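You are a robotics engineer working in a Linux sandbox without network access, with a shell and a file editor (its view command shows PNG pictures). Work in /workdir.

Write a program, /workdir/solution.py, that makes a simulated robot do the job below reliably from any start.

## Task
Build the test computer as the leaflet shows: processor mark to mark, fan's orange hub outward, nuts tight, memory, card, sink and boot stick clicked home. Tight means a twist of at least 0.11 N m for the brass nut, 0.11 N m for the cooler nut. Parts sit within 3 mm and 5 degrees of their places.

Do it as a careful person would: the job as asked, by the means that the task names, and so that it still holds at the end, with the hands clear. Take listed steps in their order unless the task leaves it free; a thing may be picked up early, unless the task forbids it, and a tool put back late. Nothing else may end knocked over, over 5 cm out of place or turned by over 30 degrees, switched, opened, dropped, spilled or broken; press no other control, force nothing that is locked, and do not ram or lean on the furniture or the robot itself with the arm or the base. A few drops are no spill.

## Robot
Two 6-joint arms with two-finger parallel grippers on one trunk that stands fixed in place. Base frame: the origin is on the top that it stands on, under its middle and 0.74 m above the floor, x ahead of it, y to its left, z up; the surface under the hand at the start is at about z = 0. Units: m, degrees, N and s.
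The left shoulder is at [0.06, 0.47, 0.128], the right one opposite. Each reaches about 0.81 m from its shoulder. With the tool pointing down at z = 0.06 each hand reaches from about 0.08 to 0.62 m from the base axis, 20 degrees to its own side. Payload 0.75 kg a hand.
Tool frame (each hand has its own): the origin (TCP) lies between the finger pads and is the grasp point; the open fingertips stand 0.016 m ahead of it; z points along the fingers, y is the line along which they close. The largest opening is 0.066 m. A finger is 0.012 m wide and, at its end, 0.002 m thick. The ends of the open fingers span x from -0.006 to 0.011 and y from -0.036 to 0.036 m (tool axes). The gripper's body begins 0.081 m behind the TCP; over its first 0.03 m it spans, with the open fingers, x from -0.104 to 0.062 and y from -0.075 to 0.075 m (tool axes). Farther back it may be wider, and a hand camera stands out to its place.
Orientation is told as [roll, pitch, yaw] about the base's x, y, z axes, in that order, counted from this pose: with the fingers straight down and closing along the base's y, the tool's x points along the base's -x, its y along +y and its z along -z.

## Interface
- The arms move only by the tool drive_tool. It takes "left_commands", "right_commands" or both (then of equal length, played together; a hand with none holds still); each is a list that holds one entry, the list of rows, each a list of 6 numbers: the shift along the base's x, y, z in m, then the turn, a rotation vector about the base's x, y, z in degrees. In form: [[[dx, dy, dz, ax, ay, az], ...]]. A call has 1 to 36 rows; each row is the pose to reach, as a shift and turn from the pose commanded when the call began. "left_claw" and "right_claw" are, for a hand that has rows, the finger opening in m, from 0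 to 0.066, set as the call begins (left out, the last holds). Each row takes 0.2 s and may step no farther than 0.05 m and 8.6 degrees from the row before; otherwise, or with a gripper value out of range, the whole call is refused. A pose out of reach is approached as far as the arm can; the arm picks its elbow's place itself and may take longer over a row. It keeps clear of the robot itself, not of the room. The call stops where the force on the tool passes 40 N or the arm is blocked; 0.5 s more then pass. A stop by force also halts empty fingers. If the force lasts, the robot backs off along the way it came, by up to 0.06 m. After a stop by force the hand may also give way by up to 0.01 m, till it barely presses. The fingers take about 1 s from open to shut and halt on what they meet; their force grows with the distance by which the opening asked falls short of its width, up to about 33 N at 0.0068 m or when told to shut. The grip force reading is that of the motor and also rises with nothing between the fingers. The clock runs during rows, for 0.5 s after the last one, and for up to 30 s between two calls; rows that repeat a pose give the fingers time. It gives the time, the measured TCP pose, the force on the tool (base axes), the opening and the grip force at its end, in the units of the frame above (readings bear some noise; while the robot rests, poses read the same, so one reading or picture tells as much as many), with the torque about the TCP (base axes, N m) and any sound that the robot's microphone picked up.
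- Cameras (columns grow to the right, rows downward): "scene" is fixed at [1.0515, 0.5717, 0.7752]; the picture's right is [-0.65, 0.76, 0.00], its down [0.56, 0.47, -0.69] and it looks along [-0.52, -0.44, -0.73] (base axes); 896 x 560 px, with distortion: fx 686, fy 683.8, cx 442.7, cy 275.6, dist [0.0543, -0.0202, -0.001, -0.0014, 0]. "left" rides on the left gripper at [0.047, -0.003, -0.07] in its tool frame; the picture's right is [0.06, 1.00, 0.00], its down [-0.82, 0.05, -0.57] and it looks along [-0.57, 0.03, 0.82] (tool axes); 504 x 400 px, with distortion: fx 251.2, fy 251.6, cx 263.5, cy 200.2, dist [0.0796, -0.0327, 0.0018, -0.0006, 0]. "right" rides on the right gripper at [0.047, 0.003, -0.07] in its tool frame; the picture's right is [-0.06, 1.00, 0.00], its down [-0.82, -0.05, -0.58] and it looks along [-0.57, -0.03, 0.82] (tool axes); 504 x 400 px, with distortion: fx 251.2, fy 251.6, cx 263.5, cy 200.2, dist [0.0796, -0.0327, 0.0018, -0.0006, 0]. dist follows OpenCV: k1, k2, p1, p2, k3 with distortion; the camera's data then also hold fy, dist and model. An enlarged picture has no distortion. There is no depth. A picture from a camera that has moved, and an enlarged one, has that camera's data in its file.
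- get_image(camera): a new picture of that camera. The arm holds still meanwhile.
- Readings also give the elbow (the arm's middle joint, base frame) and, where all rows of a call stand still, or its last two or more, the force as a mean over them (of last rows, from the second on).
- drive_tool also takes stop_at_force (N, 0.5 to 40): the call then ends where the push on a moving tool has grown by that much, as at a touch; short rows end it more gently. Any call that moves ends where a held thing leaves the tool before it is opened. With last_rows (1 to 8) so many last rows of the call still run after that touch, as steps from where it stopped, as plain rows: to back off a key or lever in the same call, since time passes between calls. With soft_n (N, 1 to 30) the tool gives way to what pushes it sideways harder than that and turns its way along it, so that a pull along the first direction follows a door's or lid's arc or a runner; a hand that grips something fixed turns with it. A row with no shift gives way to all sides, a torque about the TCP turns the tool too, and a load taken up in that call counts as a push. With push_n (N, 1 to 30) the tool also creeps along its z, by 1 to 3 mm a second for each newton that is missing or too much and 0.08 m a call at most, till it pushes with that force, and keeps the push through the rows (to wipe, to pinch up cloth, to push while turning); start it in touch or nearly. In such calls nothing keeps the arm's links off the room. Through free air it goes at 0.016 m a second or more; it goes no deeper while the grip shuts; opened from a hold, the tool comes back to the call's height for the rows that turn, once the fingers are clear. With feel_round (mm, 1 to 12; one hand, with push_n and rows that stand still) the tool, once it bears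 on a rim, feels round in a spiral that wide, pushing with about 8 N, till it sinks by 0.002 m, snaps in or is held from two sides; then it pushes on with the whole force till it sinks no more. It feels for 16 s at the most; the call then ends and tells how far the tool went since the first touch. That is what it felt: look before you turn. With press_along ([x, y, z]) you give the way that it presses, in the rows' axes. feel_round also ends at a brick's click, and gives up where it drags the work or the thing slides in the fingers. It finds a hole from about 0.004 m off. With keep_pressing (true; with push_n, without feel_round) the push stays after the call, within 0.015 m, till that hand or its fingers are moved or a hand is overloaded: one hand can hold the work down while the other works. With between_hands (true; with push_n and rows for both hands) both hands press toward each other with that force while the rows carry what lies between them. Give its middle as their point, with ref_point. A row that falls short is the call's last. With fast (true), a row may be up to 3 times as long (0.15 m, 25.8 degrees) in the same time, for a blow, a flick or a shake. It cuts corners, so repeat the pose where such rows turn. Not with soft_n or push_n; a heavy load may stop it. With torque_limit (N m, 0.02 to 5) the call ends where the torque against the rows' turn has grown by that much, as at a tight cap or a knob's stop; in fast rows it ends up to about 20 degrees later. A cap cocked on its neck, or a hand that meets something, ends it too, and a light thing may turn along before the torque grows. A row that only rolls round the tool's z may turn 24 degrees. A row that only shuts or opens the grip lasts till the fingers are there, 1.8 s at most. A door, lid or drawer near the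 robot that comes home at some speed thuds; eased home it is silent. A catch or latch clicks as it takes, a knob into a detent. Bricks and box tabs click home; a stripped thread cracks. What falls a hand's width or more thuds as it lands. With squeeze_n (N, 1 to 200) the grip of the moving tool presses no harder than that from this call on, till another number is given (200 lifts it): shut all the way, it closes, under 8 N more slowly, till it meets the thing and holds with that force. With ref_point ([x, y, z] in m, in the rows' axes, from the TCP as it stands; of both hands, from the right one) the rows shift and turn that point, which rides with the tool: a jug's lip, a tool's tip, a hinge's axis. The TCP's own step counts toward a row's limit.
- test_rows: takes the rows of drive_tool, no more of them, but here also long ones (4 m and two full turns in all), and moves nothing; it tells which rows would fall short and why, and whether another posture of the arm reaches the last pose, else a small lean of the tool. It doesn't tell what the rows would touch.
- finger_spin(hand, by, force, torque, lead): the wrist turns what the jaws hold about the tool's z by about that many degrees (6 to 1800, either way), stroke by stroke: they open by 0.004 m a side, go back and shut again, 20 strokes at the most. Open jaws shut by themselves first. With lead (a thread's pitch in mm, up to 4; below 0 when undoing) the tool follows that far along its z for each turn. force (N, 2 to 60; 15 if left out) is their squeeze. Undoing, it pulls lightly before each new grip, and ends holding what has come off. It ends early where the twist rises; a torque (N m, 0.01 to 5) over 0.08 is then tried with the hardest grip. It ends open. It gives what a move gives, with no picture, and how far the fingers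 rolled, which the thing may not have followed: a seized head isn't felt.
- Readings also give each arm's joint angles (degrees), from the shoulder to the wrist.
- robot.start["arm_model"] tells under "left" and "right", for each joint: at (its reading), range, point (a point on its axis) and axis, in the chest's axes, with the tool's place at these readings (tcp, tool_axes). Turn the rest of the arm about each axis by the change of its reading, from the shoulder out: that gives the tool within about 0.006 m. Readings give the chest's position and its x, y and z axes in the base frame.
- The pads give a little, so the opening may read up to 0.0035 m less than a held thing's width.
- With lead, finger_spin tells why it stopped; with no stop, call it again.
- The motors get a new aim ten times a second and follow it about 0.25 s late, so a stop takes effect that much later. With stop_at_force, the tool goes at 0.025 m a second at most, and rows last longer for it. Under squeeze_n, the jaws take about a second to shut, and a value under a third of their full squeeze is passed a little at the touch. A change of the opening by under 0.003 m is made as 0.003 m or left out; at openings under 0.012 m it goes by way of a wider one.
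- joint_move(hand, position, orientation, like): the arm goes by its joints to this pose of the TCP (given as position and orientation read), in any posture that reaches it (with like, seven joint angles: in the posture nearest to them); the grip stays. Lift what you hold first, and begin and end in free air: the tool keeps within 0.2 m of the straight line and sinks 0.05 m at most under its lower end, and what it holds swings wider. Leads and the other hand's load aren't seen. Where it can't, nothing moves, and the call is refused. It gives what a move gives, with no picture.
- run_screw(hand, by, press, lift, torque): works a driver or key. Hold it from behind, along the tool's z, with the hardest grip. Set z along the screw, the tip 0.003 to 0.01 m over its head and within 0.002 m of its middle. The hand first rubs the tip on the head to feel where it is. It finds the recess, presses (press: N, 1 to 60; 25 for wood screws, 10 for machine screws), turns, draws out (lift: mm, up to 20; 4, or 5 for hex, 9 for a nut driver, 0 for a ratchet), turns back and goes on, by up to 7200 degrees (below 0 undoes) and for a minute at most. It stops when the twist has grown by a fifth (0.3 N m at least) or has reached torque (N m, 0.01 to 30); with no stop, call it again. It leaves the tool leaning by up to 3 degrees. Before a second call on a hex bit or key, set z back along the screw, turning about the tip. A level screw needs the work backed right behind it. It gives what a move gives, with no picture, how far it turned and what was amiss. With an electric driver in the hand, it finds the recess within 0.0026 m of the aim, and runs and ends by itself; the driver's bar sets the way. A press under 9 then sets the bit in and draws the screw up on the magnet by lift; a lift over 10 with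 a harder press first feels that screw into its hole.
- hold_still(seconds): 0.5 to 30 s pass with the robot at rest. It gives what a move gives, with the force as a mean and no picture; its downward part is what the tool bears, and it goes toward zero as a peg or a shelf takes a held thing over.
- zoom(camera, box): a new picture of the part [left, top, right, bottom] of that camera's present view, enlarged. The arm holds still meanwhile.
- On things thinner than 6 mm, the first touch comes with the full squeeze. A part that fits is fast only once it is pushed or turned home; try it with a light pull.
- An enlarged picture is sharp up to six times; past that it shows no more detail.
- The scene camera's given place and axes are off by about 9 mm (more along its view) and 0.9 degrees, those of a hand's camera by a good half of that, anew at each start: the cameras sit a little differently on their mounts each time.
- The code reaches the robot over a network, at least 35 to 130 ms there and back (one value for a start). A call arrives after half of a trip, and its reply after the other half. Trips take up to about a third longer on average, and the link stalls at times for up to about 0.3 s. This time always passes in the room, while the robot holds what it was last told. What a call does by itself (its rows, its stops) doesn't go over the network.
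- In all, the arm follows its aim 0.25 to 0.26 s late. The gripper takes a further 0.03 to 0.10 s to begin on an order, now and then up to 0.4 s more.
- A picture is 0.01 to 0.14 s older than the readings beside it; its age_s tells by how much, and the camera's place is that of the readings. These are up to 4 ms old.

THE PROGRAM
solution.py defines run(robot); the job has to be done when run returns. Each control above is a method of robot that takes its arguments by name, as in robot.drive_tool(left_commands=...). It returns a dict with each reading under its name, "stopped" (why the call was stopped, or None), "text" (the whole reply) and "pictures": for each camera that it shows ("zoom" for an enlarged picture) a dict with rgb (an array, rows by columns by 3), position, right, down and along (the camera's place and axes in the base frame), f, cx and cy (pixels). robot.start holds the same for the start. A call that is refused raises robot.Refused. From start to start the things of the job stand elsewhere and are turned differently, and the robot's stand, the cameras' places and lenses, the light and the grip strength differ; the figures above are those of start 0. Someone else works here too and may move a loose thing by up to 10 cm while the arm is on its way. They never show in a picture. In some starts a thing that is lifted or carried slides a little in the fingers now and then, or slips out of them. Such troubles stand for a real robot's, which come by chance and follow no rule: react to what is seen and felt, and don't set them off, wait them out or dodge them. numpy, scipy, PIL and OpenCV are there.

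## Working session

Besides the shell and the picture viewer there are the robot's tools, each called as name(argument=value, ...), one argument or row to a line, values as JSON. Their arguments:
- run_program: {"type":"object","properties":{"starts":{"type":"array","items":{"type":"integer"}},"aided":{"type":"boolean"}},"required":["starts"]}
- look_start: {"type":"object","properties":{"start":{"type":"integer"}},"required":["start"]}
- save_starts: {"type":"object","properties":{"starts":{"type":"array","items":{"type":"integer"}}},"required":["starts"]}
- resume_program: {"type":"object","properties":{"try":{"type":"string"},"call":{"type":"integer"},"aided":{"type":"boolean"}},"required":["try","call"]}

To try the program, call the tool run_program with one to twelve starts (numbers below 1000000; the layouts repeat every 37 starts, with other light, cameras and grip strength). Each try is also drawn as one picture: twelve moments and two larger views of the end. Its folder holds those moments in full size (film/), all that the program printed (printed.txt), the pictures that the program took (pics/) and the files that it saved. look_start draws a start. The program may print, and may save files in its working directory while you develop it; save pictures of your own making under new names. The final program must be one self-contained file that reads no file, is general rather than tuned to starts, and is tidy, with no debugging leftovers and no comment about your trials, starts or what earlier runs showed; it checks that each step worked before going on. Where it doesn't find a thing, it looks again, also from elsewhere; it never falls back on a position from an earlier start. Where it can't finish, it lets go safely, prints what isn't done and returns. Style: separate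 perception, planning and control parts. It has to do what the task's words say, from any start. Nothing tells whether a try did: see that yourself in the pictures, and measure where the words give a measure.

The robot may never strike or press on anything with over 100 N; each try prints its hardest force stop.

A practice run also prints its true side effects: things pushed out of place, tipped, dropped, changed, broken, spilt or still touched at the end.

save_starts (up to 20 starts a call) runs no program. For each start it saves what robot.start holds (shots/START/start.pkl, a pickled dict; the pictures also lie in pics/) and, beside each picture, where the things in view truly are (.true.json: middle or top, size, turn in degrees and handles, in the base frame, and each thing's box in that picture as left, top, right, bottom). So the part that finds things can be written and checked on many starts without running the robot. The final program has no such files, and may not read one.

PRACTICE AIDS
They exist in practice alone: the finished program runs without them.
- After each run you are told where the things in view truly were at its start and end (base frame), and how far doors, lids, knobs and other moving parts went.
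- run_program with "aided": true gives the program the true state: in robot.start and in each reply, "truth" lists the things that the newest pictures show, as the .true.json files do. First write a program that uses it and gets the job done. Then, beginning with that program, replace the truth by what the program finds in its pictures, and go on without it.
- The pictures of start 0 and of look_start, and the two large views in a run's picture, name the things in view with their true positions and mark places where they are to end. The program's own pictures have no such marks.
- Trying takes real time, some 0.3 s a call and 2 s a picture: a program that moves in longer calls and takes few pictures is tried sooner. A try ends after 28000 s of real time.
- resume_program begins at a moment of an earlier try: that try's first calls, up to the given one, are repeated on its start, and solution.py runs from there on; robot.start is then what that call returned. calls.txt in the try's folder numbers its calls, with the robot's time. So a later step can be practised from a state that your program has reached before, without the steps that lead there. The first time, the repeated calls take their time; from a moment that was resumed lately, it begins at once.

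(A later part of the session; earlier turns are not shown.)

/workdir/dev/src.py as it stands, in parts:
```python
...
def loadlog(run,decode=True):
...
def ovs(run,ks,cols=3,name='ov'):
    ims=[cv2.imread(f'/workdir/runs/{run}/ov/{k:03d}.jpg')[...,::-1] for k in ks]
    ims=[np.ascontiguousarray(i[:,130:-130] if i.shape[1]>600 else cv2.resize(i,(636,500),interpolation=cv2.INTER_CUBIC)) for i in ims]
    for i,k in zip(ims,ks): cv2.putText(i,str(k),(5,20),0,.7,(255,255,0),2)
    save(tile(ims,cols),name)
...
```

```bash
cd /workdir; cat > /tmp/a.py <<'EOF'
from src import *
ovs('014_start114',[107,109,111,175,178,180],3,'t')
EOF
./py /tmp/a.py; grep -E '^\[(1[12][0-9]|13[0-9]|14[0-6]) ' runs/014_start118/log.txt | grep -v guess | sed -e 's/  */ /g' | cut -c1-130 | tail -48
```

```text
[110 146] #54 right main board: ok s=0.58 n=306 z=0.7 [0.4 0.1 0.1] [0.1 0. 0. ]
[110 146] #55 right memory stick: ok s=0.57 n=443 z=1.7 [-0.3 0. 0.6] [ 0.2 -1.5 -0.2]
[111 146] #56 scene main board: ok s=0.82 n=525 z=0.8 [-0.3 0.2 0. ] [-0. -0. -0.1]
[111 146] #57 scene memory stick: ok s=0.66 n=446 z=3.2 [ 1.2 0.2 -0. ] [1.1 1.8 0.2]
[111 146] sight [1 1 1 1] [ 1.2 0.2 19.4 0.8 0.1 0.1]
[113 148] #58 right main board: ok s=0.49 n=309 z=0.5 [-0.2 -0.1 -0. ] [0. 0. 0.]
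[113 148] #59 right memory stick: ok s=0.54 n=442 z=1.9 [-0.2 0. 0.6] [ 0. -1.2 0.1]
[114 148] #60 scene main board: ok s=0.84 n=444 z=0.6 [ 0.1 -0.1 -0. ] [ 0. -0. -0.]
[114 148] #61 scene memory stick: ok s=0.76 n=448 z=1.4 [ 0.2 0. -0.6] [0.1 0.9 0.1]
[114 148] sight [1 1 1 1] [ 1. -0.3 8.9 0.1 0.2 -0. ]
[117 151] enter 0 1.44
[118 152] lower -0.5 2 [0. 0.] 0.0 [ 0.3 0.6 0.2 -0.2 0.1 0.1] [-2.29 -3.8 4.31]
[119 152] lower 0.2 4 [0. 0.] 0.0 [ 0.1 0.7 0.2 -0.2 0.1 0.2] [2. 2. 1.7]
[120 153] push 8 [ 0.1 0. -0.1 -0.3 -0.2 0.1] [-1.88 -1.9 10.1 ]
[121 154] push 12 [ 0.4 0.2 -0.2 -0.3 -0.4 0.1] [-0.48 -0.4 12.3 ]
[122 155] push 16 [ 0.5 0.3 -0.3 -0.3 -0.4 -0.2] [-1.27 0.3 17.9 ]
[123 156] push 20 [ 0.5 0.3 -0.3 -0.5 -0.4 -0.1] [-4.07 -2.7 16.61]
[124 157] push 24 [ 0.4 0.3 -0.3 -0.5 -0.3 -0.2] [-2.26 -2.3 20.8 ]
[125 157] push 28 [ 0.4 0.1 -0.3 -0.6 -0.3 -0.3] [-3.16 -3.99 22.81]
[126 158] push 32 [ 0.4 0.1 -0.3 -0.6 -0.2 -0.4] [-2.85 -4.19 26.41]
[129 160] #62 right main board: NO s=0.24 n=323 z=3.6 [-1.9 2.1 0.2] [0. 0. 0.1]
[129 160] #63 right memory stick: ok s=0.66 n=394 z=1.0 [-0.5 -1. 0.2] [ 1.1 -0.8 0. ]
[130 160] #64 scene main board: NO s=0.17 n=397 z=0.5 [-0.2 -0.1 0. ] [-0. 0. 0.]
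[130 160] #65 scene memory stick: NO s=0.35 n=376 z=1.3 [ 0.1 0.2 -1.1] [-0.4 1.1 -0. ]
[130 160] REVIEW memory stick [np.True_, np.False_] True 0.7 [ 0.1 -0.1 1.1 1.1 -0.8 0. ]
[133 172] #66 right main board: NO s=0.18 n=389 z=1.8 [1.1 1.7 0.2] [ 0.1 -0. 0.1]
[133 172] #67 right memory stick: ok s=0.55 n=382 z=2.6 [-0.2 3.2 -0.3] [-0.2 0.1 0.6]
[138 177] push 8 [ -1.9 -2.3 -10.7 -1.1 1.1 0.1] [-3. -1.9 0.31]
[140 178] #68 right main board: NO s=0.25 n=389 z=3.6 [-1.6 2.6 1. ] [0.1 0.2 0.1]
[140 178] #69 right memory stick: ok s=0.54 n=456 z=2.1 [ 2.5 1.8 -0.9] [-0.8 -0.1 0.5]
[141 178] #70 scene main board: NO s=0.25 n=418 z=2.1 [ 1.3 0.8 -0.1] [0. 0. 0.3]
[141 178] #71 scene memory stick: NO s=0.28 n=461 z=3.2 [-0.6 -1.3 2. ] [-0.2 -0.1 0. ]
[141 178] REVIEW memory stick [np.True_, np.False_] True 0.7 [ 1.5 0.7 0.2 -0.8 -0.1 0.4]
[141 178] TROUBLE Trouble("the memory stick isn't home")
[142 181] ROUTE memory stick [('r', 2, 15), ('r', 2, 15)] False
[145 191] #72 right main board: NO s=0.15 n=378 z=2.6 [0.3 3. 0.2] [ 0.1 -0. 0. ]
[145 191] #73 right memory stick: NO s=0.38 n=378 z=0.4 [-0.2 0.1 0.3] [-0. -0. 0.]
[146 191] #74 right main board: NO s=0.18 n=374 z=2.8 [-1. 3. 0.4] [ 0.1 0.1 -0. ]
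[146 191] #75 right memory stick: NO s=0.42 n=454 z=2.1 [3.5 3.6 0.6] [-7.5 2.1 0.3]
[146 191] TROUBLE Missing("the memory stick isn't where it was")
```

View /workdir/pics/t.png

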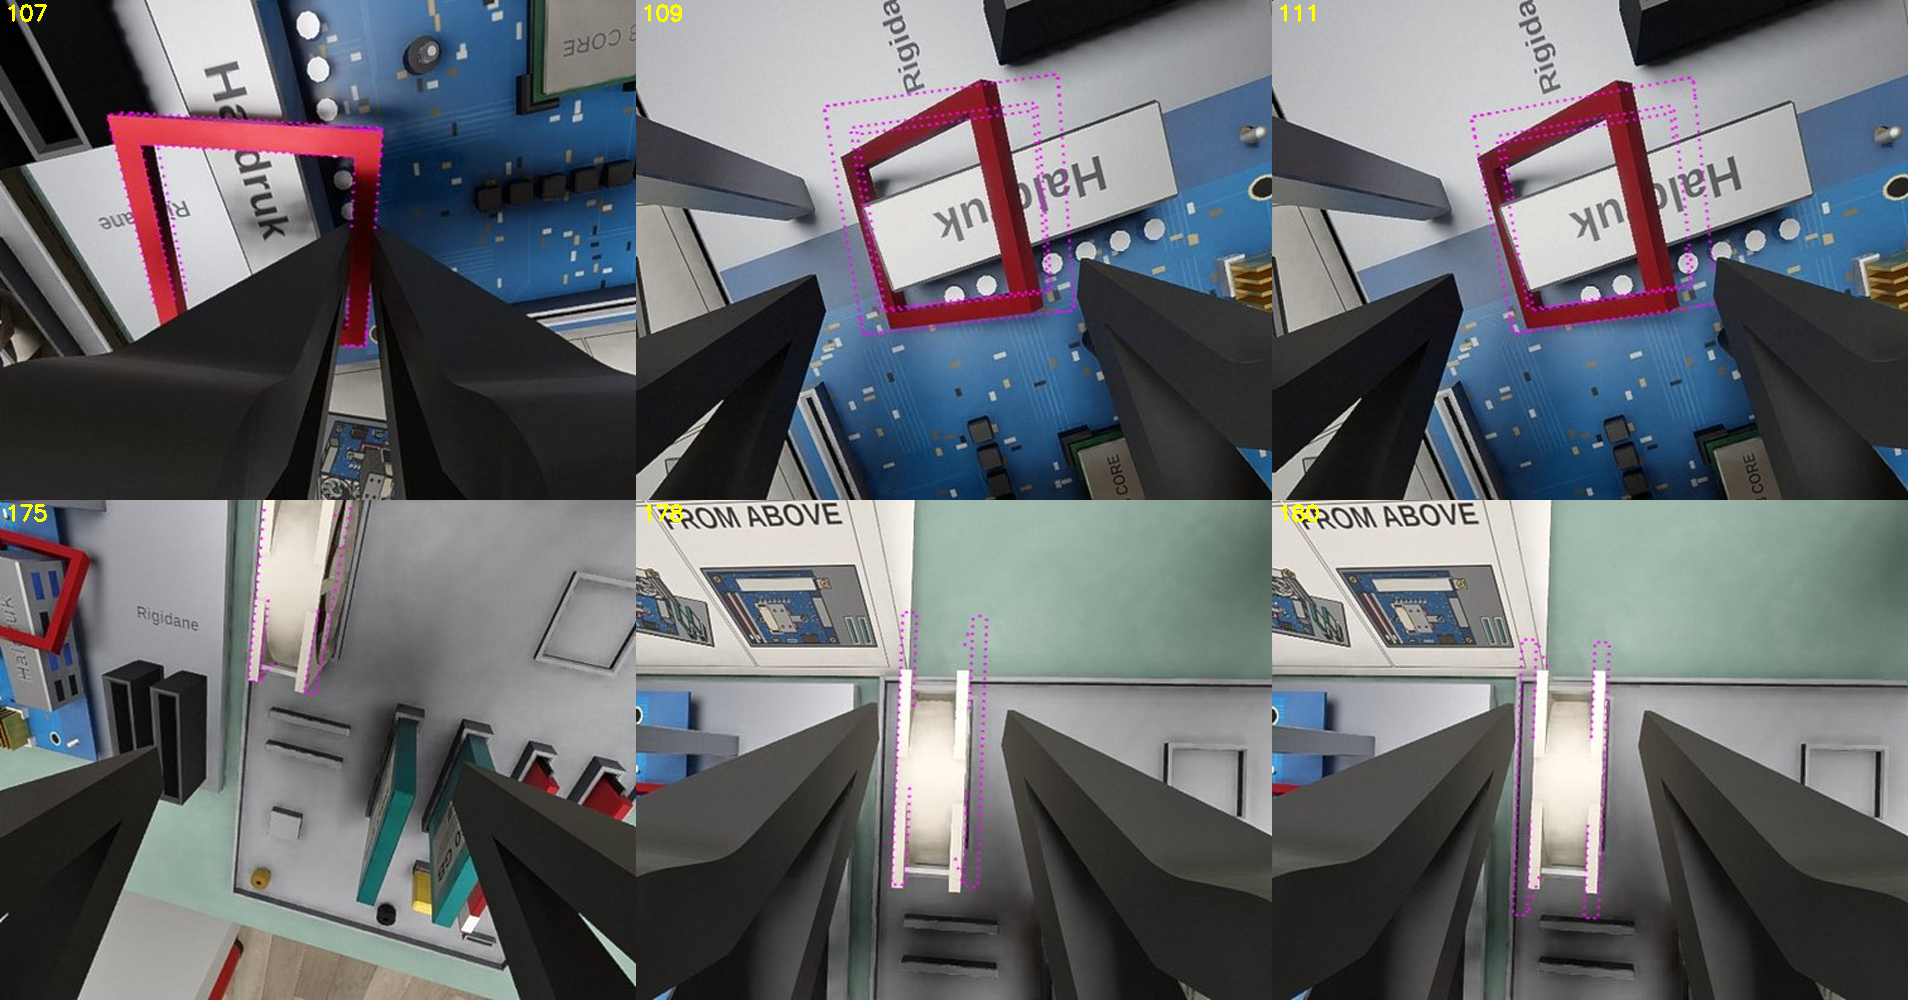

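```bash
cd /workdir; cat > /tmp/a.py <<'EOF'
from src import *
ovs('014_start118',[58,60,62,64,66,70],3,'t')
L=loadlog('014_start118',False)
for i in range(117,130):
    n,k,r=L[i]
    print(i,n,r.get('t'),r.get('right_position'),r.get('right_orientation'),r.get('right_opening'),r.get('right_force'))
EOF
./py /tmp/a.py
```

```text
117 joint_move 150.9 [0.4656, -0.1398, 0.0706] [5.8, 32.4, -175.1] 0.0054 [6.0, 6.8, -0.2]
118 joint_move 151.7 [0.4667, -0.1381, 0.0653] [5.8, 32.7, -175.2] 0.0054 [-2.3, -3.8, 4.3]
119 joint_move 152.5 [0.4666, -0.1381, 0.0653] [5.8, 32.6, -175.1] 0.0054 [2.0, 2.0, 1.7]
120 joint_move 153.3 [0.4667, -0.138, 0.0653] [6.1, 32.8, -174.8] 0.0054 [-1.9, -1.9, 10.1]
121 joint_move 154.1 [0.467, -0.1378, 0.0652] [6.2, 33.0, -174.8] 0.0054 [-0.5, -0.4, 12.3]
122 joint_move 154.9 [0.4672, -0.1377, 0.0652] [6.2, 33.0, -175.1] 0.0054 [-1.3, 0.3, 17.9]
123 joint_move 155.8 [0.4672, -0.1377, 0.0652] [6.4, 33.0, -174.9] 0.0054 [-4.1, -2.7, 16.6]
124 joint_move 156.6 [0.4671, -0.1377, 0.0652] [6.4, 33.0, -175.0] 0.0054 [-2.3, -2.3, 20.8]
125 joint_move 157.3 [0.4671, -0.1379, 0.0652] [6.5, 32.9, -175.0] 0.0054 [-3.2, -4.0, 22.8]
126 joint_move 158.2 [0.4671, -0.1379, 0.0652] [6.5, 32.8, -175.1] 0.0054 [-2.9, -4.2, 26.4]
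127 drive_tool 159.2 [0.4625, -0.1401, 0.0506] [7.9, 31.3, -174.4] 0.0113 [2.8, 3.4, -8.0]
128 drive_tool 160.3 [0.4594, -0.1376, 0.0706] [8.9, 30.9, -173.5] 0.011 [3.2, 5.6, -10.0]
129 zoom None None None None None
```

View /workdir/pics/t.png

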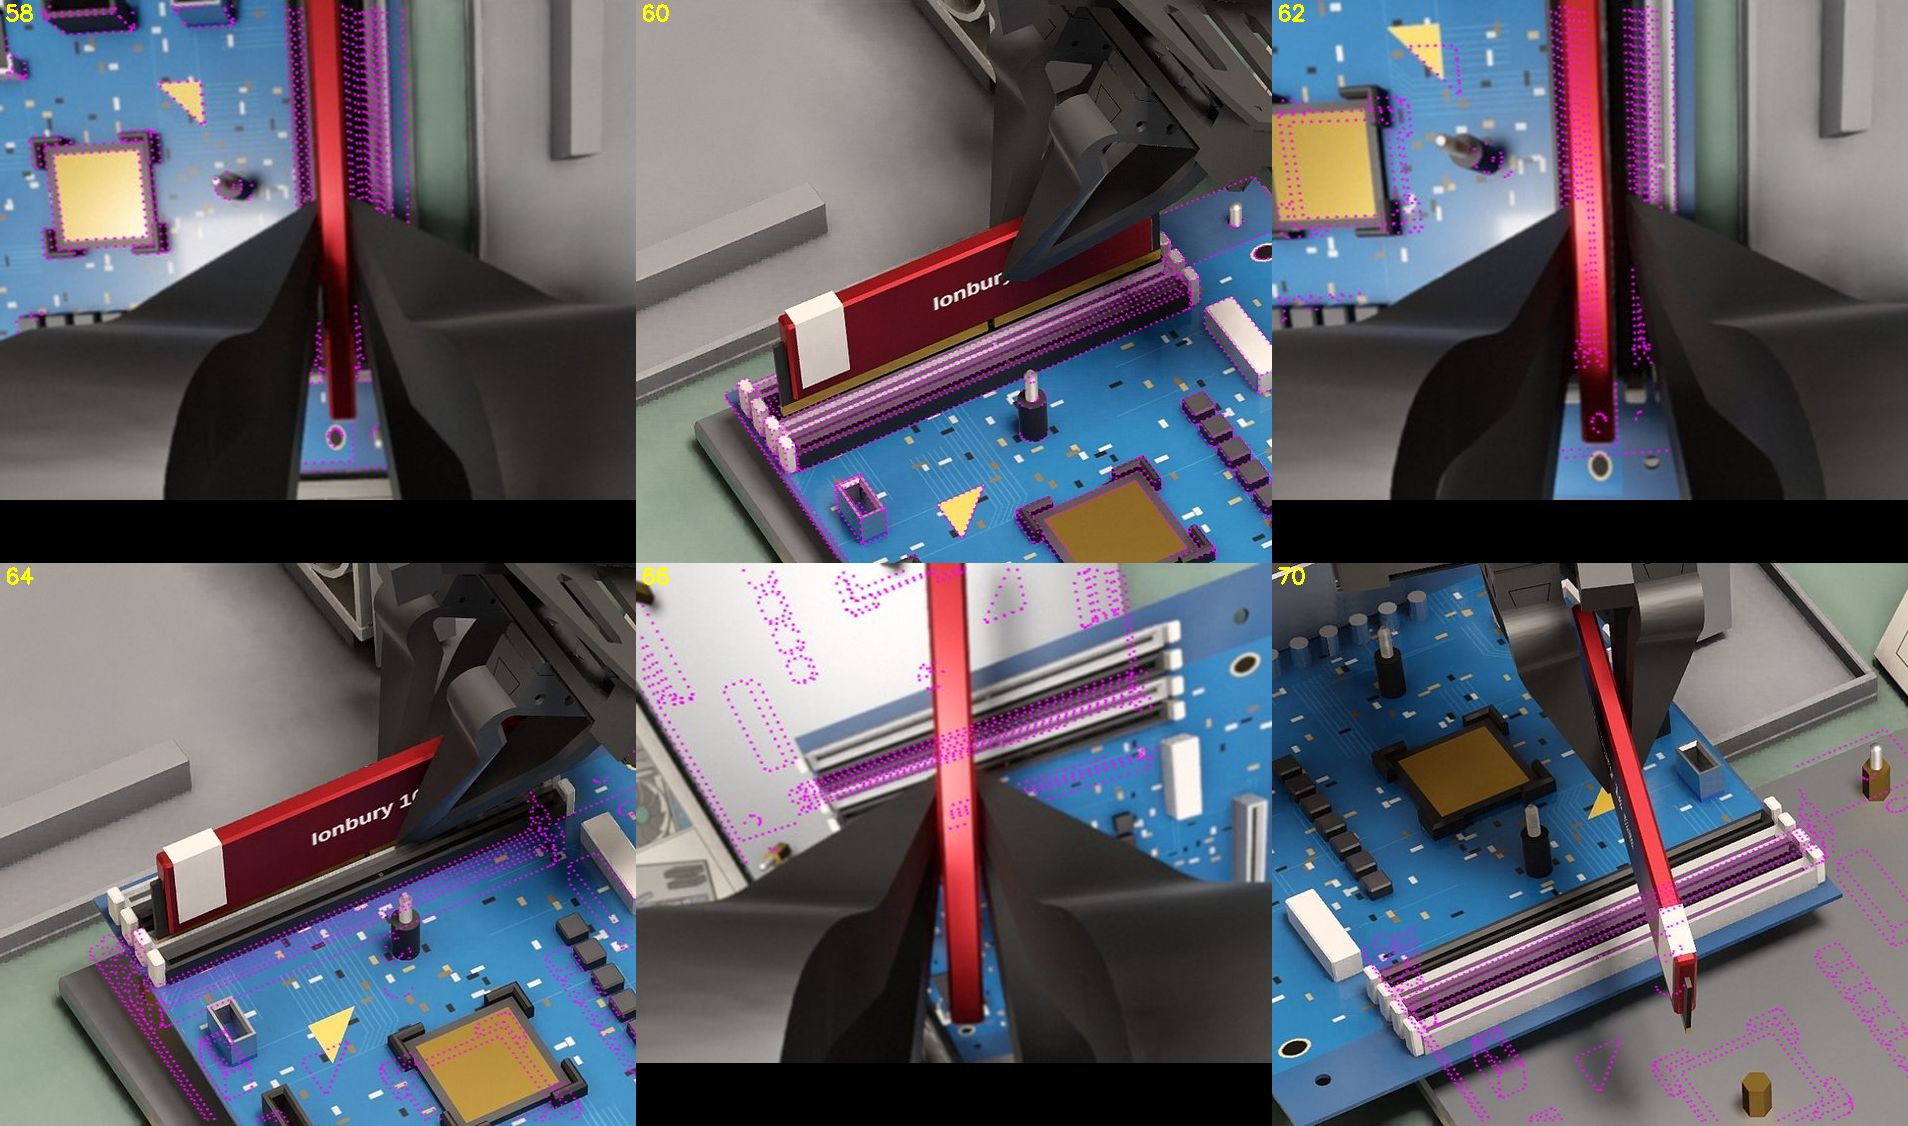

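```bash
cd /workdir; ./lg 014_start121 | grep -v -E 'File|~~|raise|Traceback' | sed -n '/===== 13/,/===== 16/p' | cut -c1-125 | grep -v 'no way'
```

```text
[185 234] ===== 13 video card
[185 234] ROUTE video card [('r', 1, 7), ('r', 2, 8)] False
[190 244] at grasp 0.53 [0.99 1.21 0.1 ]
[191 245] grip video card 30.4 30.8 32.9
[193 246] taken [-0.3 -0. -7.8] 30.4 [-0.7 -0.9 -0.4 0.6 -0.3 0. ]
[196 251] sight [1 1 1 1] [ 0.8 -0. 22.8 0.5 0.2 -0. ]
[200 253] sight [1 1 1 1] [-0.5 0.1 10.2 0.2 0.5 -0.1]
[200 253] enter 0 0.4
[201 255] lower 3.2 2 [0. 0.] 0.0 [ 0.2 0.8 5.2 -0. 0.6 0. ] [-0.59 -1.71 2.7 ]
[202 256] lower 3.69 3 [1.2 0. ] 1.0 [ 0.2 0.8 5.2 -0. 0.6 0. ] [-4.07 -3.94 2.8 ]
[203 257] lower 3.69 3 [1.2 0. ] 2.5 [-0.1 -0.4 1.6 -0.5 0.8 0.1] [-4.57 -3.54 -1. ]
[204 258] lower 1.1 4 [0. 0.] 0.0 [-0.1 -0.2 1.5 -0.6 0.5 0.2] [ 1.18 2.31 -1.2 ]
[205 258] push 8 [-0.1 0.5 -0.5 0.1 -0. 0. ] [-2.58 -2.42 4.3 ]
[206 259] push 12 [ 0.1 0.6 -0.7 0.1 0. -0.1] [-2.09 -2.02 8.8 ]
[207 260] push 16 [-0. 0.6 -0.7 0.1 -0. 0. ] [-0.8 -0.61 9.4 ]
[208 261] push 20 [ 0.1 0.7 -1.6 0. 0. 0. ] [-2.58 -2.93 16.3 ]
[209 262] push 24 [ 0.1 0.7 -1.8 0. 0.1 0. ] [-4.95 -5.85 18.6 ]
[210 263] push 28 [ 0.2 0.9 -2. 0. 0.2 0. ] [-4.56 -5.24 21.3 ]
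[211 264] push 32 [ 0.3 0.9 -2. 0. 0.2 0. ] [ 0.47 2.3 23.4 ]
[215 266] REVIEW video card [T, T] True 1.6 [-0. -0.1 0.8 -0.1 0.2 0.1]
[225 281] push 8 [-0.4 0.4 -0.4 0.1 0.1 0. ] [-6.53 -7.86 15.3 ]
[226 282] push 12 [-0.7 0.7 -0.6 0.1 0.2 0. ] [-7.64 -7.57 16.3 ]
[227 283] push 16 [-2.3 1.8 -1.2 0.2 0.6 0.2] [-7.15 -6.37 18.9 ]
[228 284] push 20 [-6.6 4.7 -3.4 -0.1 0.6 0.3] [-7.94 -7.18 20.3 ]
[229 285] push 24 [-7.7 5.7 -4.6 -0. 1. 0.4] [-6.59 -2.26 23.5 ]
[230 286] push 28 [-10.1 7.1 -5.9 0.4 1.7 0.7] [-2.57 6.77 28.5 ]
[231 286] push 32 [-12.3 8.7 -7.3 0.2 1.6 0.6] [-9.76 -4.79 28.4 ]
[236 288] TROUBLE Missing("the video card isn't seen in its place")
[244 306] ROUTE video card [('r', 2, 6), ('r', 2, 8)] False
[251 319] at grasp 0.67 [ 0.11 -1. -1.1 ]
[252 320] grip video card 0.0 30.8 26.2
[254 322] TROUBLE Missing('the fingers missed the video card')
[289 424] ROUTE video card [('r', 15, 12), ('r', 3, 84), ('l', 1, 52), ('l', 5, 22)] True
[293 440] TROUBLE Missing("the video card isn't where it was")
 try: J.carry_out(J.steps[i])
src.Trouble: giving up on the video card

[299 461] ===== 15 boot stick
[299 461] ROUTE boot stick [('l', 3, 38), ('l', 1, 39), ('r', 1, 39), ('r', 2, 30)] True
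[306 471] at grasp 0.94 [-4.2 -0.25 1.5 ]
[307 472] grip boot stick 7.8 9.1 33.7
[309 473] taken [-0.6 0.29 -4.1 ] 7.8 [-0.7 0.1 -0.5 0.2 0.1 -0.5]
[317 485] meet 1.05 [ 1.2 -0.19 -0.9 ] [ 2.02 -2.08 -2.3 ]
[319 486] meet 0.78 [-1.97 -3.02 -0.7 ] [ 2.02 -2.08 -2.3 ]
[320 488] grip boot stick 7.8 9.1 33.2
[323 490] passed [-1.1 0.7 -0. -0.9 -1.1 -0.1]
[327 498] sight [1 1 1 1] [-1.4 2.5 23.9 1. 0.5 0.1]
[330 499] sight [1 1 1 1] [-0.3 -0.3 11.7 -0. 0.3 1.3]
[333 503] enter 0 0.52
[334 504] lower 2.6 2 [0. 0.] 0.0 [0.2 0.8 5.9 0.1 0.1 2.7] [-6.76 -3.47 7. ]
[335 505] lower 4.44 3 [ 1.2 -0. ] 1.0 [0.3 0.8 5.9 0.1 0.2 2.6] [-8.36 -4.19 4.6 ]
[336 505] lower 4.44 3 [ 1.2 -0. ] 2.5 [0.3 0.8 5.9 0.1 0.2 2.7] [-9.17 -3.1 6.5 ]
[337 506] lower 4.43 3 [-1.2 0. ] 1.0 [0.4 0.7 6. 0.2 0.1 2.9] [8.87 2.8 4.4 ]
[338 507] lower 4.55 3 [-1.2 0. ] 2.5 [0.4 0.7 6. 0.3 0. 2.8] [10.36 3.62 4.9 ]
[339 508] lower 4.47 3 [0. 1.2] 1.0 [0.2 0.8 5.9 0.4 0.1 2.8] [-5.77 -3.06 5.4 ]
[340 509] lower 4.38 3 [0. 1.2] 2.5 [0.1 0.8 6. 0.4 0.2 2.8] [-5.83 -6.06 6.1 ]
[341 510] lower 4.47 3 [-0. -1.2] 1.0 [ 0.3 0.7 5.9 -0. 0.2 2.5] [-0.71 0.89 1.7 ]
[342 511] lower 4.45 3 [-0. -1.2] 2.5 [0.4 0.6 6. 0.1 0.1 2.8] [7.22 6.68 4.6 ]
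[343 512] lower 3.5 4 [0. 0.] 0.0 [0.2 0.6 5.8 0.1 0.2 3. ] [-6.77 -2.97 6. ]
[344 513] push 8 [ 0.1 0.1 0. -0. 0. 0. ] [-5.48 -2.36 9.6 ]
[345 514] push 12 [ 0.1 0.1 -0.1 -0. 0. 0. ] [-4.47 -2.85 11.9 ]
[346 514] push 16 [ 0.3 0.1 -0.2 -0.1 0.3 -0. ] [-5.57 -3.06 16.2 ]
[347 515] push 20 [ 0.5 0.2 -0.3 -0.1 0.3 0.1] [-4.19 -1.74 18.4 ]
[348 516] push 24 [ 0.8 0.3 -0.4 -0.2 0.3 0.1] [-5.38 -2.46 21.4 ]
[349 517] push 28 [ 0.9 0.4 -0.4 -0.3 0.5 0.1] [-7.07 -3.28 22.2 ]
[350 518] push 32 [ 1. 0.4 -0.5 -0.3 0.5 -0. ] [-5.38 -2.26 26. ]
[356 520] REVIEW boot stick [F, F] False 4.0 [ 0.7 -0.4 3.9 3.4 2.5 -0.4]
[356 520] TROUBLE Trouble("the boot stick isn't home")
[357 524] ROUTE boot stick [('r', 1, 13), ('r', 1, 15)] False
[366 539] at grasp 1.25 [4.65 4.15 0.9 ]
[367 540] grip boot stick 0.0 18.0 25.8
[369 543] TROUBLE Missing('the fingers missed the boot stick')
 try: J.carry_out(J.steps[i])
src.Trouble: giving up on the boot stick

[373 550] ===== 16 slim drive
```

```bash
cd /workdir; ./lg 014_start124 | grep -v -E 'File|~~|raise|Traceback|no way' | cut -c1-125 | grep -v lower | sed -n '10,50p'; ./lg 014_start116 | sed -n '/===== 16/,$p' | cut -c1-125 | head -50
```

```text
[81 103] REVIEW main board [T, T] True 0.0 [-0.3 0.3 0.2 -0. -0. -0.1]
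[81 103] ===== 1 brass nut on the board
[81 103] ROUTE brass nut [('l', 2, 15), ('l', 3, 15), ('r', 1, 15), ('r', 1, 15)] False
[89 123] at grasp 9.26 [-3.81 3.1 33.91]
[90 124] grip brass nut 14.6 15.7 33.5
[92 125] taken [-0.21 0.2 -4.2 ] 14.6 [ 3.5 -0.1 7.8 1. 0.7 -0.3]
[92 125] ROUTE brass nut [('l', 0, 16), ('l', 3, 16), ('r', 1, 15), ('r', 1, 15)] False
[94 131] sight [1 1] [-5.6 2.3 -1.1 0.6 1.4 0.3]
[100 137] ROUTE brass nut [('r', 1, 15), ('r', 1, 15)] False
[107 150] at grasp 0.77 [-0.38 -1.7 -0.8 ]
[108 151] grip brass nut 14.6 15.7 33.4
[110 152] taken [ 0.99 0.52 -4. ] 14.6 [-0.1 -0.1 -0.1 0.4 -0.1 -0.1]
[113 155] sight [1 1 1 0] [-0.6 4.5 22.6 -0.1 -0.2 -0. ]
[118 158] sight [1 1 1 0] [ 0.4 -0.2 11.2 0.2 0.1 0.3]
[121 162] enter 0 0.54
[129 167] REVIEW brass nut [T, T] True 4.2 [-0.1 -0.2 4. -0.6 -0.8 1. ]
[129 167] STROKE right 180.0 0.04
[136 179] at grasp 2.06 [ 3.26 3.54 -1.79]
[149 245] NUT 2.1 [-0.2 -0.2 2. 0. -0. 75. ]
[162 314] NUT -0.0 [-0.2 -0.3 -0. 0. -0. 75.1]
[167 335] TWIST True 0.09 [-0.04 -0.06 0.01 0.01 0.12 0.09]
[169 335] REVIEW brass nut [T, T] True 0.0 [-0.2 -0.1 -0.2 -0.2 -0.4 1.4]
[169 335] ===== 2 brass nut on the board
[169 335] ROUTE brass nut [('l', 2, 30), ('l', 4, 30)] False
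[181 354] at grasp 2.08 [ 2.51 -0.28 5.5 ]
[182 355] grip brass nut 9.2 15.7 33.8
[184 357] TROUBLE Missing('the fingers missed the brass nut')
[275 500] TROUBLE Missing("the brass nut isn't found")
 try: J.carry_out(J.steps[i])
src.Trouble: giving up on the brass nut on the board

[290 532] ===== 14 brass nut on the post
[290 532] ROUTE brass nut [('l', 3, 22), ('l', 2, 22)] False
[296 544] at grasp 0.76 [ 9.36 -5.4 2.49]
[297 545] grip brass nut 14.6 15.7 33.0
[299 546] taken [ 0.09 1.01 -4.1 ] 14.6 [-0.1 0.1 -0.3 -0. 0.3 -0.1]
[303 557] sight [1 1 1 1] [ 0.7 -0.1 19.7 -0.3 0.1 -0.1]
[306 558] sight [1 1 1 1] [ 0.7 0.5 10.6 0.3 0.4 -0. ]
[309 561] enter 0 0.39
[323 572] REVIEW brass nut [T, T] True 4.2 [ 0.6 0.4 4.5 0.2 -0.1 1.4]
[323 572] STROKE left 180.0 0.05
[302 364] ===== 16 slim drive
[302 364] ROUTE slim drive [('l', 1, 23), ('l', 3, 23)] False
[310 378] at grasp 1.74 [ 1.9 -0.79 0.5 ]
[311 380] grip slim drive 8.5 9.7 33.4
[313 381] taken [ 0.79 0.19 -4.5 ] 8.5 [-4. -0.3 -1.3 0.3 -2.6 0.1]
[316 384] sight [1 1 1 1] [-1. 1.4 44.4 0.1 -0.6 0.3]
[320 386] sight [1 1 1 1] [-1.2 0.9 35.1 0.5 0.1 0.3]
[323 389] enter 0 1.6
[324 390] lower 26.0 2 [0. 0.] 0.0 [-2.2 0.6 26.9 0.9 0.2 0.4] [-2.8 1. 1. ]
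[325 391] lower 2.0 2 [0. 0.] 0.0 [-1.1 0.7 1.2 0.4 0.4 -0. ] [ 0.41 -1.69 2. ]
[326 392] lower -0.5 4 [0. 0.] 0.0 [-0.9 0.8 0. 0.4 0.4 -0. ] [-2.4 2.21 6.4 ]
[330 394] REVIEW slim drive [T, T] False 0.0 [ 2.1 1.4 -0.8 0.4 -0.9 -0. ]
[340 412] push 8 [ 0.1 0.1 -0.1 0.1 0. -0. ] [-4.61 4.91 8.69]
[343 413] REVIEW slim drive [T, T] False 0.0 [ 2.3 0.7 0.8 0. -1.4 0.2]
[343 413] TROUBLE Trouble("the slim drive isn't home")
[344 416] ROUTE slim drive [('l', 2, 24), ('l', 3, 23)] False
[352 431] at grasp 1.31 [ 4.92 -6.69 -1.19]
[353 432] grip slim drive 8.5 9.7 33.2
[355 433] taken [ 0.5 -0.81 -4.3 ] 8.5 [ 0.8 -0.5 4.2 0.1 1.6 0.6]
[355 433] ROUTE slim drive [('l', 0, 23), ('l', 3, 21)] False
[358 434] sight [1 1 1 1] [-2.1 -0.8 45.2 -0.9 2.1 -0. ]
[362 437] sight [1 1 1 1] [-0.1 0. 34.4 0.3 0.5 0.6]
[365 440] enter 0 0.57
[366 441] lower 26.0 2 [0. 0.] 0.0 [ 1.1 -1. 29.8 -0.3 0.1 0.2] [-1.2 1.91 6.3 ]
[367 442] lower 28.26 3 [1.2 0. ] 1.0 [ 1.2 -1.2 29.7 -0.2 0.1 -0.2] [-2.7 -0.69 5.8 ]
[368 442] lower 28.17 3 [-1.2 -0. ] 1.0 [-0.2 0.9 26.4 0.1 0.3 0.1] [ 10.83 -10.77 1.92]
[369 443] lower 2.0 2 [0. 0.] 0.0 [-0.4 0.6 0.2 0.2 0.4 0. ] [ 0.4 -1.09 3.4 ]
[370 444] lower -0.5 4 [0. 0.] 0.0 [ 0.2 0.6 -1.5 0.3 0.3 0. ] [-1.3 0.6 3.8]
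[374 447] REVIEW slim drive [T, T] True 0.0 [ 1.8 1.2 -1.1 0.3 -0.7 0.2]
[374 447] ===== 17 slim drive
[374 447] ROUTE slim drive [('l', 1, 23), ('l', 2, 23)] False
[379 453] at grasp 0.68 [-2.41 2.89 -0.01]
[380 454] grip slim drive 8.5 9.7 32.9
[382 456] taken [-0.7 -0.51 -4.5 ] 8.5 [-2.9 -0.5 -1.1 0.2 -2.3 0.4]
[385 458] sight [1 1 1 1] [-0.7 0.7 46.3 -0.1 -0.3 -0.2]
[388 460] sight [1 1 1 1] [-0.3 -0.1 36.8 0.4 0.3 0.2]
[389 462] enter 0 0.51
[390 462] lower 26.0 2 [0. 0.] 0.0 [ 0.6 -0.1 31.6 -0.3 -0.3 -0.3] [ 2.01 -4.37 8.81]
[391 463] lower 30.08 3 [ 1.2 -0. ] 1.0 [ 0.8 -0.2 31.6 -0.3 -0.3 -0. ] [-4.41 4. 2.89]
[392 464] lower 30.07 3 [ 1.2 -0. ] 2.5 [ 1. -0.1 31.6 -0.3 -0.4 -0. ] [-6.01 3.99 3.39]
[393 465] lower 30.08 3 [-1.2 0. ] 1.0 [ 0.9 0. 31. -0.4 -0.5 -0.2] [ 5.72 -6.27 6.31]
[394 466] lower 29.5 3 [-1.2 0. ] 2.5 [-1.1 0.2 30.5 -0.2 -0.4 -0.3] [ 5.81 -4.87 6.41]
[395 467] lower 28.96 3 [0. 1.2] 1.0 [-1.3 -0.1 30.5 -0.2 -0.4 -0.4] [-3.9 1.11 6.8 ]
[396 467] lower 28.97 3 [0. 1.2] 2.5 [-0.1 1. 30.5 -0.2 -0.5 -0.2] [-1.4 -1.29 6.1 ]
[397 468] lower 28.97 3 [-0. -1.2] 1.0 [ 0.8 -0.6 30.6 -0.2 -0.5 -0.2] [-7.52 9.99 1.88]
[398 469] lower 29.06 3 [-0. -1.2] 2.5 [ 0.9 -1.1 30.5 -0.3 -0.5 -0. ] [-1.71 3.61 4.79]
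[399 470] lower 28.96 3 [0.85 0.85] 1.0 [ 1. -0.7 30.5 -0.1 -0.6 -0.1] [ 3.72 -6.38 6.41]
[400 471] lower 28.97 3 [0.85 0.85] 2.5 [ 1. 0.1 30.4 0. -0.6 -0.4] [ 1.42 -6.69 4.62]
[401 472] lower 28.86 3 [-0.85 -0.85] 1.0 [ 0.7 -0.2 30.3 -0.1 -0.5 -0.3] [-2.21 3.5 4.49]
[402 473] lower 28.76 3 [-0.85 -0.85] 2.5 [ 0.5 -0.5 30.3 -0.2 -0.4 -0.3] [-0.91 3.31 4.29]
```

```bash
cd /workdir; grep -E '^\[(21[2-9]|22[0-4]|23[2-6]|32[6-9]|330|35[1-6]) ' runs/014_start121/log.txt | grep '#' | sed -e 's/  */ /g' | cut -c1-120; grep -E '^\[(8[2-9]|9[0-4]|17[0-9]|18[0-4]) ' runs/014_start124/log.txt | grep -v guess| sed -e 's/  */ /g' | cut -c1-120;  grep -E 'SURVEY' runs/014_start124/log.txt | sed -e 's/  */ /g' | cut -c1-600; ./lg 014_start116 | sed -n '/^.403 /,$p' | cut -c1-125 | head -30
```

```text
[214 266] #97 right main board: ok s=0.68 n=211 z=0.4 [-0.1 0.1 -0.1] [ 0. 0. -0.1]
[214 266] #98 right video card: ok s=0.93 n=440 z=0.9 [ 0.4 0.8 -0.7] [-0.6 0.3 0.1]
[215 266] #99 scene main board: ok s=0.64 n=374 z=0.4 [ 0.1 -0. 0. ] [-0. 0. 0.]
[215 266] #100 scene video card: ok s=0.73 n=621 z=2.2 [ 0.2 -0.3 0.1] [ 0.4 -0. -0. ]
[217 274] #101 right main board: ok s=0.57 n=300 z=0.7 [ 0.6 -0.4 -0. ] [-0. -0.1 -0. ]
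[217 274] #102 right video card: NO s=0.24 n=289 z=1.6 [ 0.7 0.9 -0. ] [-0.2 0.3 0.9]
[218 274] #103 right main board: ok s=0.54 n=303 z=1.1 [0.2 0.1 0. ] [ 0. -0. -0.]
[218 274] #104 right video card: NO s=0.26 n=325 z=2.1 [8. 6. 1.6] [-2.3 2.7 0.5]
[233 288] #105 right main board: ok s=0.47 n=304 z=0.6 [ 0.4 0.1 -0.2] [ 0. -0. 0.]
[233 288] #106 right video card: NO s=0.29 n=395 z=1.1 [0.3 0.1 0.5] [-0. 0.6 1.7]
[234 288] #107 scene main board: ok s=0.66 n=372 z=0.7 [0.2 0.3 0. ] [-0. -0. -0.]
[234 288] #108 scene video card: NO s=0.19 n=648 z=1.8 [-0.9 -0.3 0.7] [ 0. -3.2 -0.4]
[235 288] #109 right main board: ok s=0.49 n=296 z=0.6 [-0.3 -0. -0.1] [ 0. 0. -0.1]
[235 288] #110 right video card: NO s=0.25 n=342 z=1.1 [-5.8 0.1 -0.2] [-0.8 -4.1 2. ]
[236 288] #111 right main board: ok s=0.47 n=303 z=0.4 [-0. -0. -0.] [ 0. -0. -0.]
[236 288] #112 right video card: NO s=0.29 n=337 z=1.3 [-8.3 -1.2 -1.1] [ 0.6 -4.3 -0.2]
[326 498] #151 right main board: ok s=0.73 n=225 z=1.0 [ 0.5 -0.7 -0.2] [-0. 0.1 0.2]
[326 498] #152 right boot stick: ok s=0.79 n=150 z=0.2 [-0. -0. 0.] [-0.1 0. 0. ]
[327 498] #153 scene main board: ok s=0.64 n=372 z=1.2 [-0.2 0.6 -0.1] [ 0. 0. -0.1]
[327 498] #154 scene boot stick: ok s=0.74 n=263 z=1.6 [-0.2 0.4 -0.3] [0.8 0.8 0.1]
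[329 499] #155 right main board: ok s=0.73 n=218 z=1.2 [-0.3 0.3 0.2] [0. 0. 0.1]
[329 499] #156 right boot stick: ok s=0.82 n=149 z=0.3 [-0. -0. -0.1] [-0.1 0. -0.1]
[330 499] #157 scene main board: ok s=0.64 n=371 z=1.3 [ 0.1 -0.2 -0. ] [-0. 0. -0.1]
[330 499] #158 scene boot stick: ok s=0.82 n=251 z=1.3 [-0. 0.1 -0.2] [-0.1 0.2 -0.2]
[353 520] #159 right main board: ok s=0.65 n=253 z=2.8 [ 0.1 -0.7 -1.7] [-0.1 -0.1 -0.2]
[353 520] #160 right boot stick: NO s=0.44 n=125 z=2.2 [ 2.7 -1.1 -0.3] [ 0.7 2.2 -0. ]
[354 520] #161 scene main board: ok s=0.59 n=390 z=0.5 [-0. 0. -0.] [-0. 0. 0.]
[354 520] #162 scene boot stick: NO s=0.29 n=283 z=1.5 [-0.2 -0.8 1.5] [ 0.6 -0.5 0.1]
[355 520] #163 right main board: NO s=0.42 n=257 z=1.7 [ 0.9 -0. 0. ] [ 0. -0. 0.]
[355 520] #164 right boot stick: NO s=0.45 n=125 z=0.8 [ 2.7 -1.5 -0.5] [ 1.2 2.8 -0.3]
[356 520] #165 right main board: NO s=0.43 n=260 z=2.2 [ 1.2 -0. -0. ] [-0. -0. 0.]
[356 520] #166 right boot stick: ok s=0.46 n=122 z=1.0 [ 2.7 -3. -0. ] [ 3.4 2.5 -0.4]
[84 119] #47 left trays: ok s=0.78 n=248 z=1.5 [ 0.5 -0.6 -0.2] [-0.1 -0.2 -0.3]
[84 119] #48 left brass nut: ok s=0.53 n=157 z=1.0 [-0.3 0.1 0.4] [0. 0.2 0.5]
[89 123] at grasp 9.26 [-3.81 3.1 33.91]
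[90 124] grip brass nut 14.6 15.7 33.5
[92 125] #49 left brass nut: ok s=0.60 n=147 z=1.8 [0.2 0.8 0.8] [-0.2 1.1 0. ]
[92 125] taken [-0.21 0.2 -4.2 ] 14.6 [ 3.5 -0.1 7.8 1. 0.7 -0.3]
[92 125] ROUTE brass nut [('l', 0, 16), ('l', 3, 16), ('r', 1, 15), ('r', 1, 15)] False
[94 131] #50 left main board: ok s=0.75 n=476 z=1.4 [ 2.2 -0.6 0.8] [-0.1 0. 0. ]
[94 131] #51 left brass nut: ok s=0.66 n=143 z=1.2 [-0. 0.1 0.4] [-0.4 0.4 0.3]
[94 131] sight [1 1] [-5.6 2.3 -1.1 0.6 1.4 0.3]
[172 346] #77 left trays: ok s=0.98 n=453 z=3.6 [-0.3 -0.1 -1.8] [-0.1 -0.5 -0.1]
[172 346] #78 left brass nut: ok s=0.56 n=97 z=3.1 [ 1.6 -2.3 -0.2] [ 0. 0.1 -0.1]
[181 354] at grasp 2.08 [ 2.51 -0.28 5.5 ]
[182 355] grip brass nut 9.2 15.7 33.8
[184 357] TROUBLE Missing('the fingers missed the brass nut')
[32 47] SURVEY [('brass nut', array([143.5, 260.2, 3.7, 0.1, 0.1, -0.1])), ('brass nut', array([143.2, 223.4, 3.6, 0.1, 0.2, 0.3])), ('brass nut', array([ 22.5, 453.9, -1.1, 0. , 0.3, 2.7])), ('cooler nut', array([129.1, 293.4, 3.7, 0.1, 0.2, 0.9])), ('cooler nut', array([182.6, 385.4, -0.3, 0. , 0.3, -0.9])), ('chipset sink', array([ 88.8, 301.1, 4. , -0.2, -0.2, -0.2])), ('tower cooler', array([-95.9, 421.5, 4.8, 0.2, -0.6, 88.8]))]
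[403 473] lower 28.75 3 [-0.85 0.85] 1.0 [-1.2 1.1 29.7 -0.1 -0.3 -0.1] [ 7.62 -9.38 2.72]
[404 474] lower 28.21 3 [ 0.85 -0.85] 1.0 [ 1.3 -0.5 29.8 -0.1 -0.5 -0.1] [-7.22 7.89 3.18]
[407 475] sight [1 1 1 1] [ 2.1 0.7 34.6 -0.1 -1.7 0. ]
[410 479] enter 1 1.2
[411 480] lower 26.0 2 [0. 0.] 0.0 [ 1.7 -0.8 30.8 -0.1 -0.4 0. ] [-4.91 4.91 7.99]
[412 481] lower 29.33 3 [ 1.6 -0. ] 1.0 [ 2.5 -0.9 30.8 0.1 -0.5 -0.4] [-0.5 0.91 5.9 ]
[413 482] lower 29.33 3 [-1.6 0. ] 1.0 [-1.4 -0. 30.5 -0. -0.2 0.2] [ 7.12 -5.98 1.51]
[414 482] lower 28.96 3 [0. 1.6] 1.0 [-2.1 0.2 30.5 0.2 -0. 0.1] [-7.11 5.79 3.39]
[415 483] lower 29.01 3 [0. 1.6] 2.5 [-1.3 0.5 30.5 0.3 -0.1 -0.2] [-3.3 1.61 6.2 ]
[416 484] lower 29.03 3 [-0. -1.6] 1.0 [ 0.3 -0.7 30.5 0.1 -0.4 -0.1] [-5.71 6.5 5.99]
[417 485] lower 28.97 3 [-0. -1.6] 2.5 [ 0.2 -1.4 30.4 -0. -0.4 0.2] [-6.72 10.29 4.48]
[418 486] lower 28.87 3 [1.13 1.13] 1.0 [ 0.2 -0.9 30.1 -0.1 -0.6 0. ] [ 2.12 -6.48 7.71]
[419 487] lower 28.59 3 [1.13 1.13] 2.5 [ 0.4 -0.4 30.3 0.1 -0.5 -0.7] [-7.51 3.7 5.89]
[420 488] lower 28.79 3 [-1.13 -1.13] 1.0 [ 0.4 -0.7 30.3 -0.2 -0.4 -0.1] [-5.12 7.5 3.38]
[421 488] lower 28.78 3 [-1.13 -1.13] 2.5 [-1.4 -0.8 30. -0.2 -0.2 0.2] [1.19 3.01 2.89]
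[422 489] lower 28.53 3 [-1.13 1.13] 1.0 [-2.2 -0.5 29.8 -0.1 -0.2 0.1] [ 2.51 -4.18 4.11]
[423 490] lower 28.32 3 [ 1.13 -1.13] 1.0 [ 2.7 -0.6 29.9 0. -0.3 0.1] [-6.92 6.59 3.39]
[426 491] sight [1 1 1 1] [ 6.5 0.9 34.9 -0.1 -4.6 0.5]
[429 495] enter 2 3.16
[430 496] lower 26.0 2 [0. 0.] 0.0 [ 0.9 -1.1 31.1 -0.4 -0.2 0.1] [ 1.11 -2.96 14.21]
[431 496] lower 29.65 3 [ 2. -0.] 1.0 [ 0.2 -0.4 30.6 -0.1 -0. -0.4] [-8.91 5.29 4.29]
[432 497] lower 29.11 3 [ 2. -0.] 2.5 [ 0.5 -0.9 30.7 -0.2 -0. -0.3] [-10.82 7.58 3.28]
[433 498] lower 29.21 3 [-2. 0.] 1.0 [-1.7 1.4 26.9 0.2 0.3 0.1] [10.12 -9.38 -0.18]
[434 499] lower 2.0 2 [0. 0.] 0.0 [-1.3 0.7 -1.3 -0.1 0.6 -0.2] [ 0.9 -0.78 5.9 ]
[435 500] lower -0.5 4 [0. 0.] 0.0 [-0.6 0.4 -0.7 0.1 0.1 0. ] [-0.8 1. 0.7]
[439 502] REVIEW slim drive [T, T] True 0.0 [ 1. 0.3 -0.9 -0. -0.6 0.5]
[439 502] ===== end
```

```bash
cd /workdir; cat > /tmp/a.py <<'EOF'
from src import *
ovs('014_start121',[100,102,108,156,158,162],3,'t')
ovs('014_start124',[47,48,49,77,78,51],3,'t2')
EOF
./py /tmp/a.py
```

```text
(no output)
```

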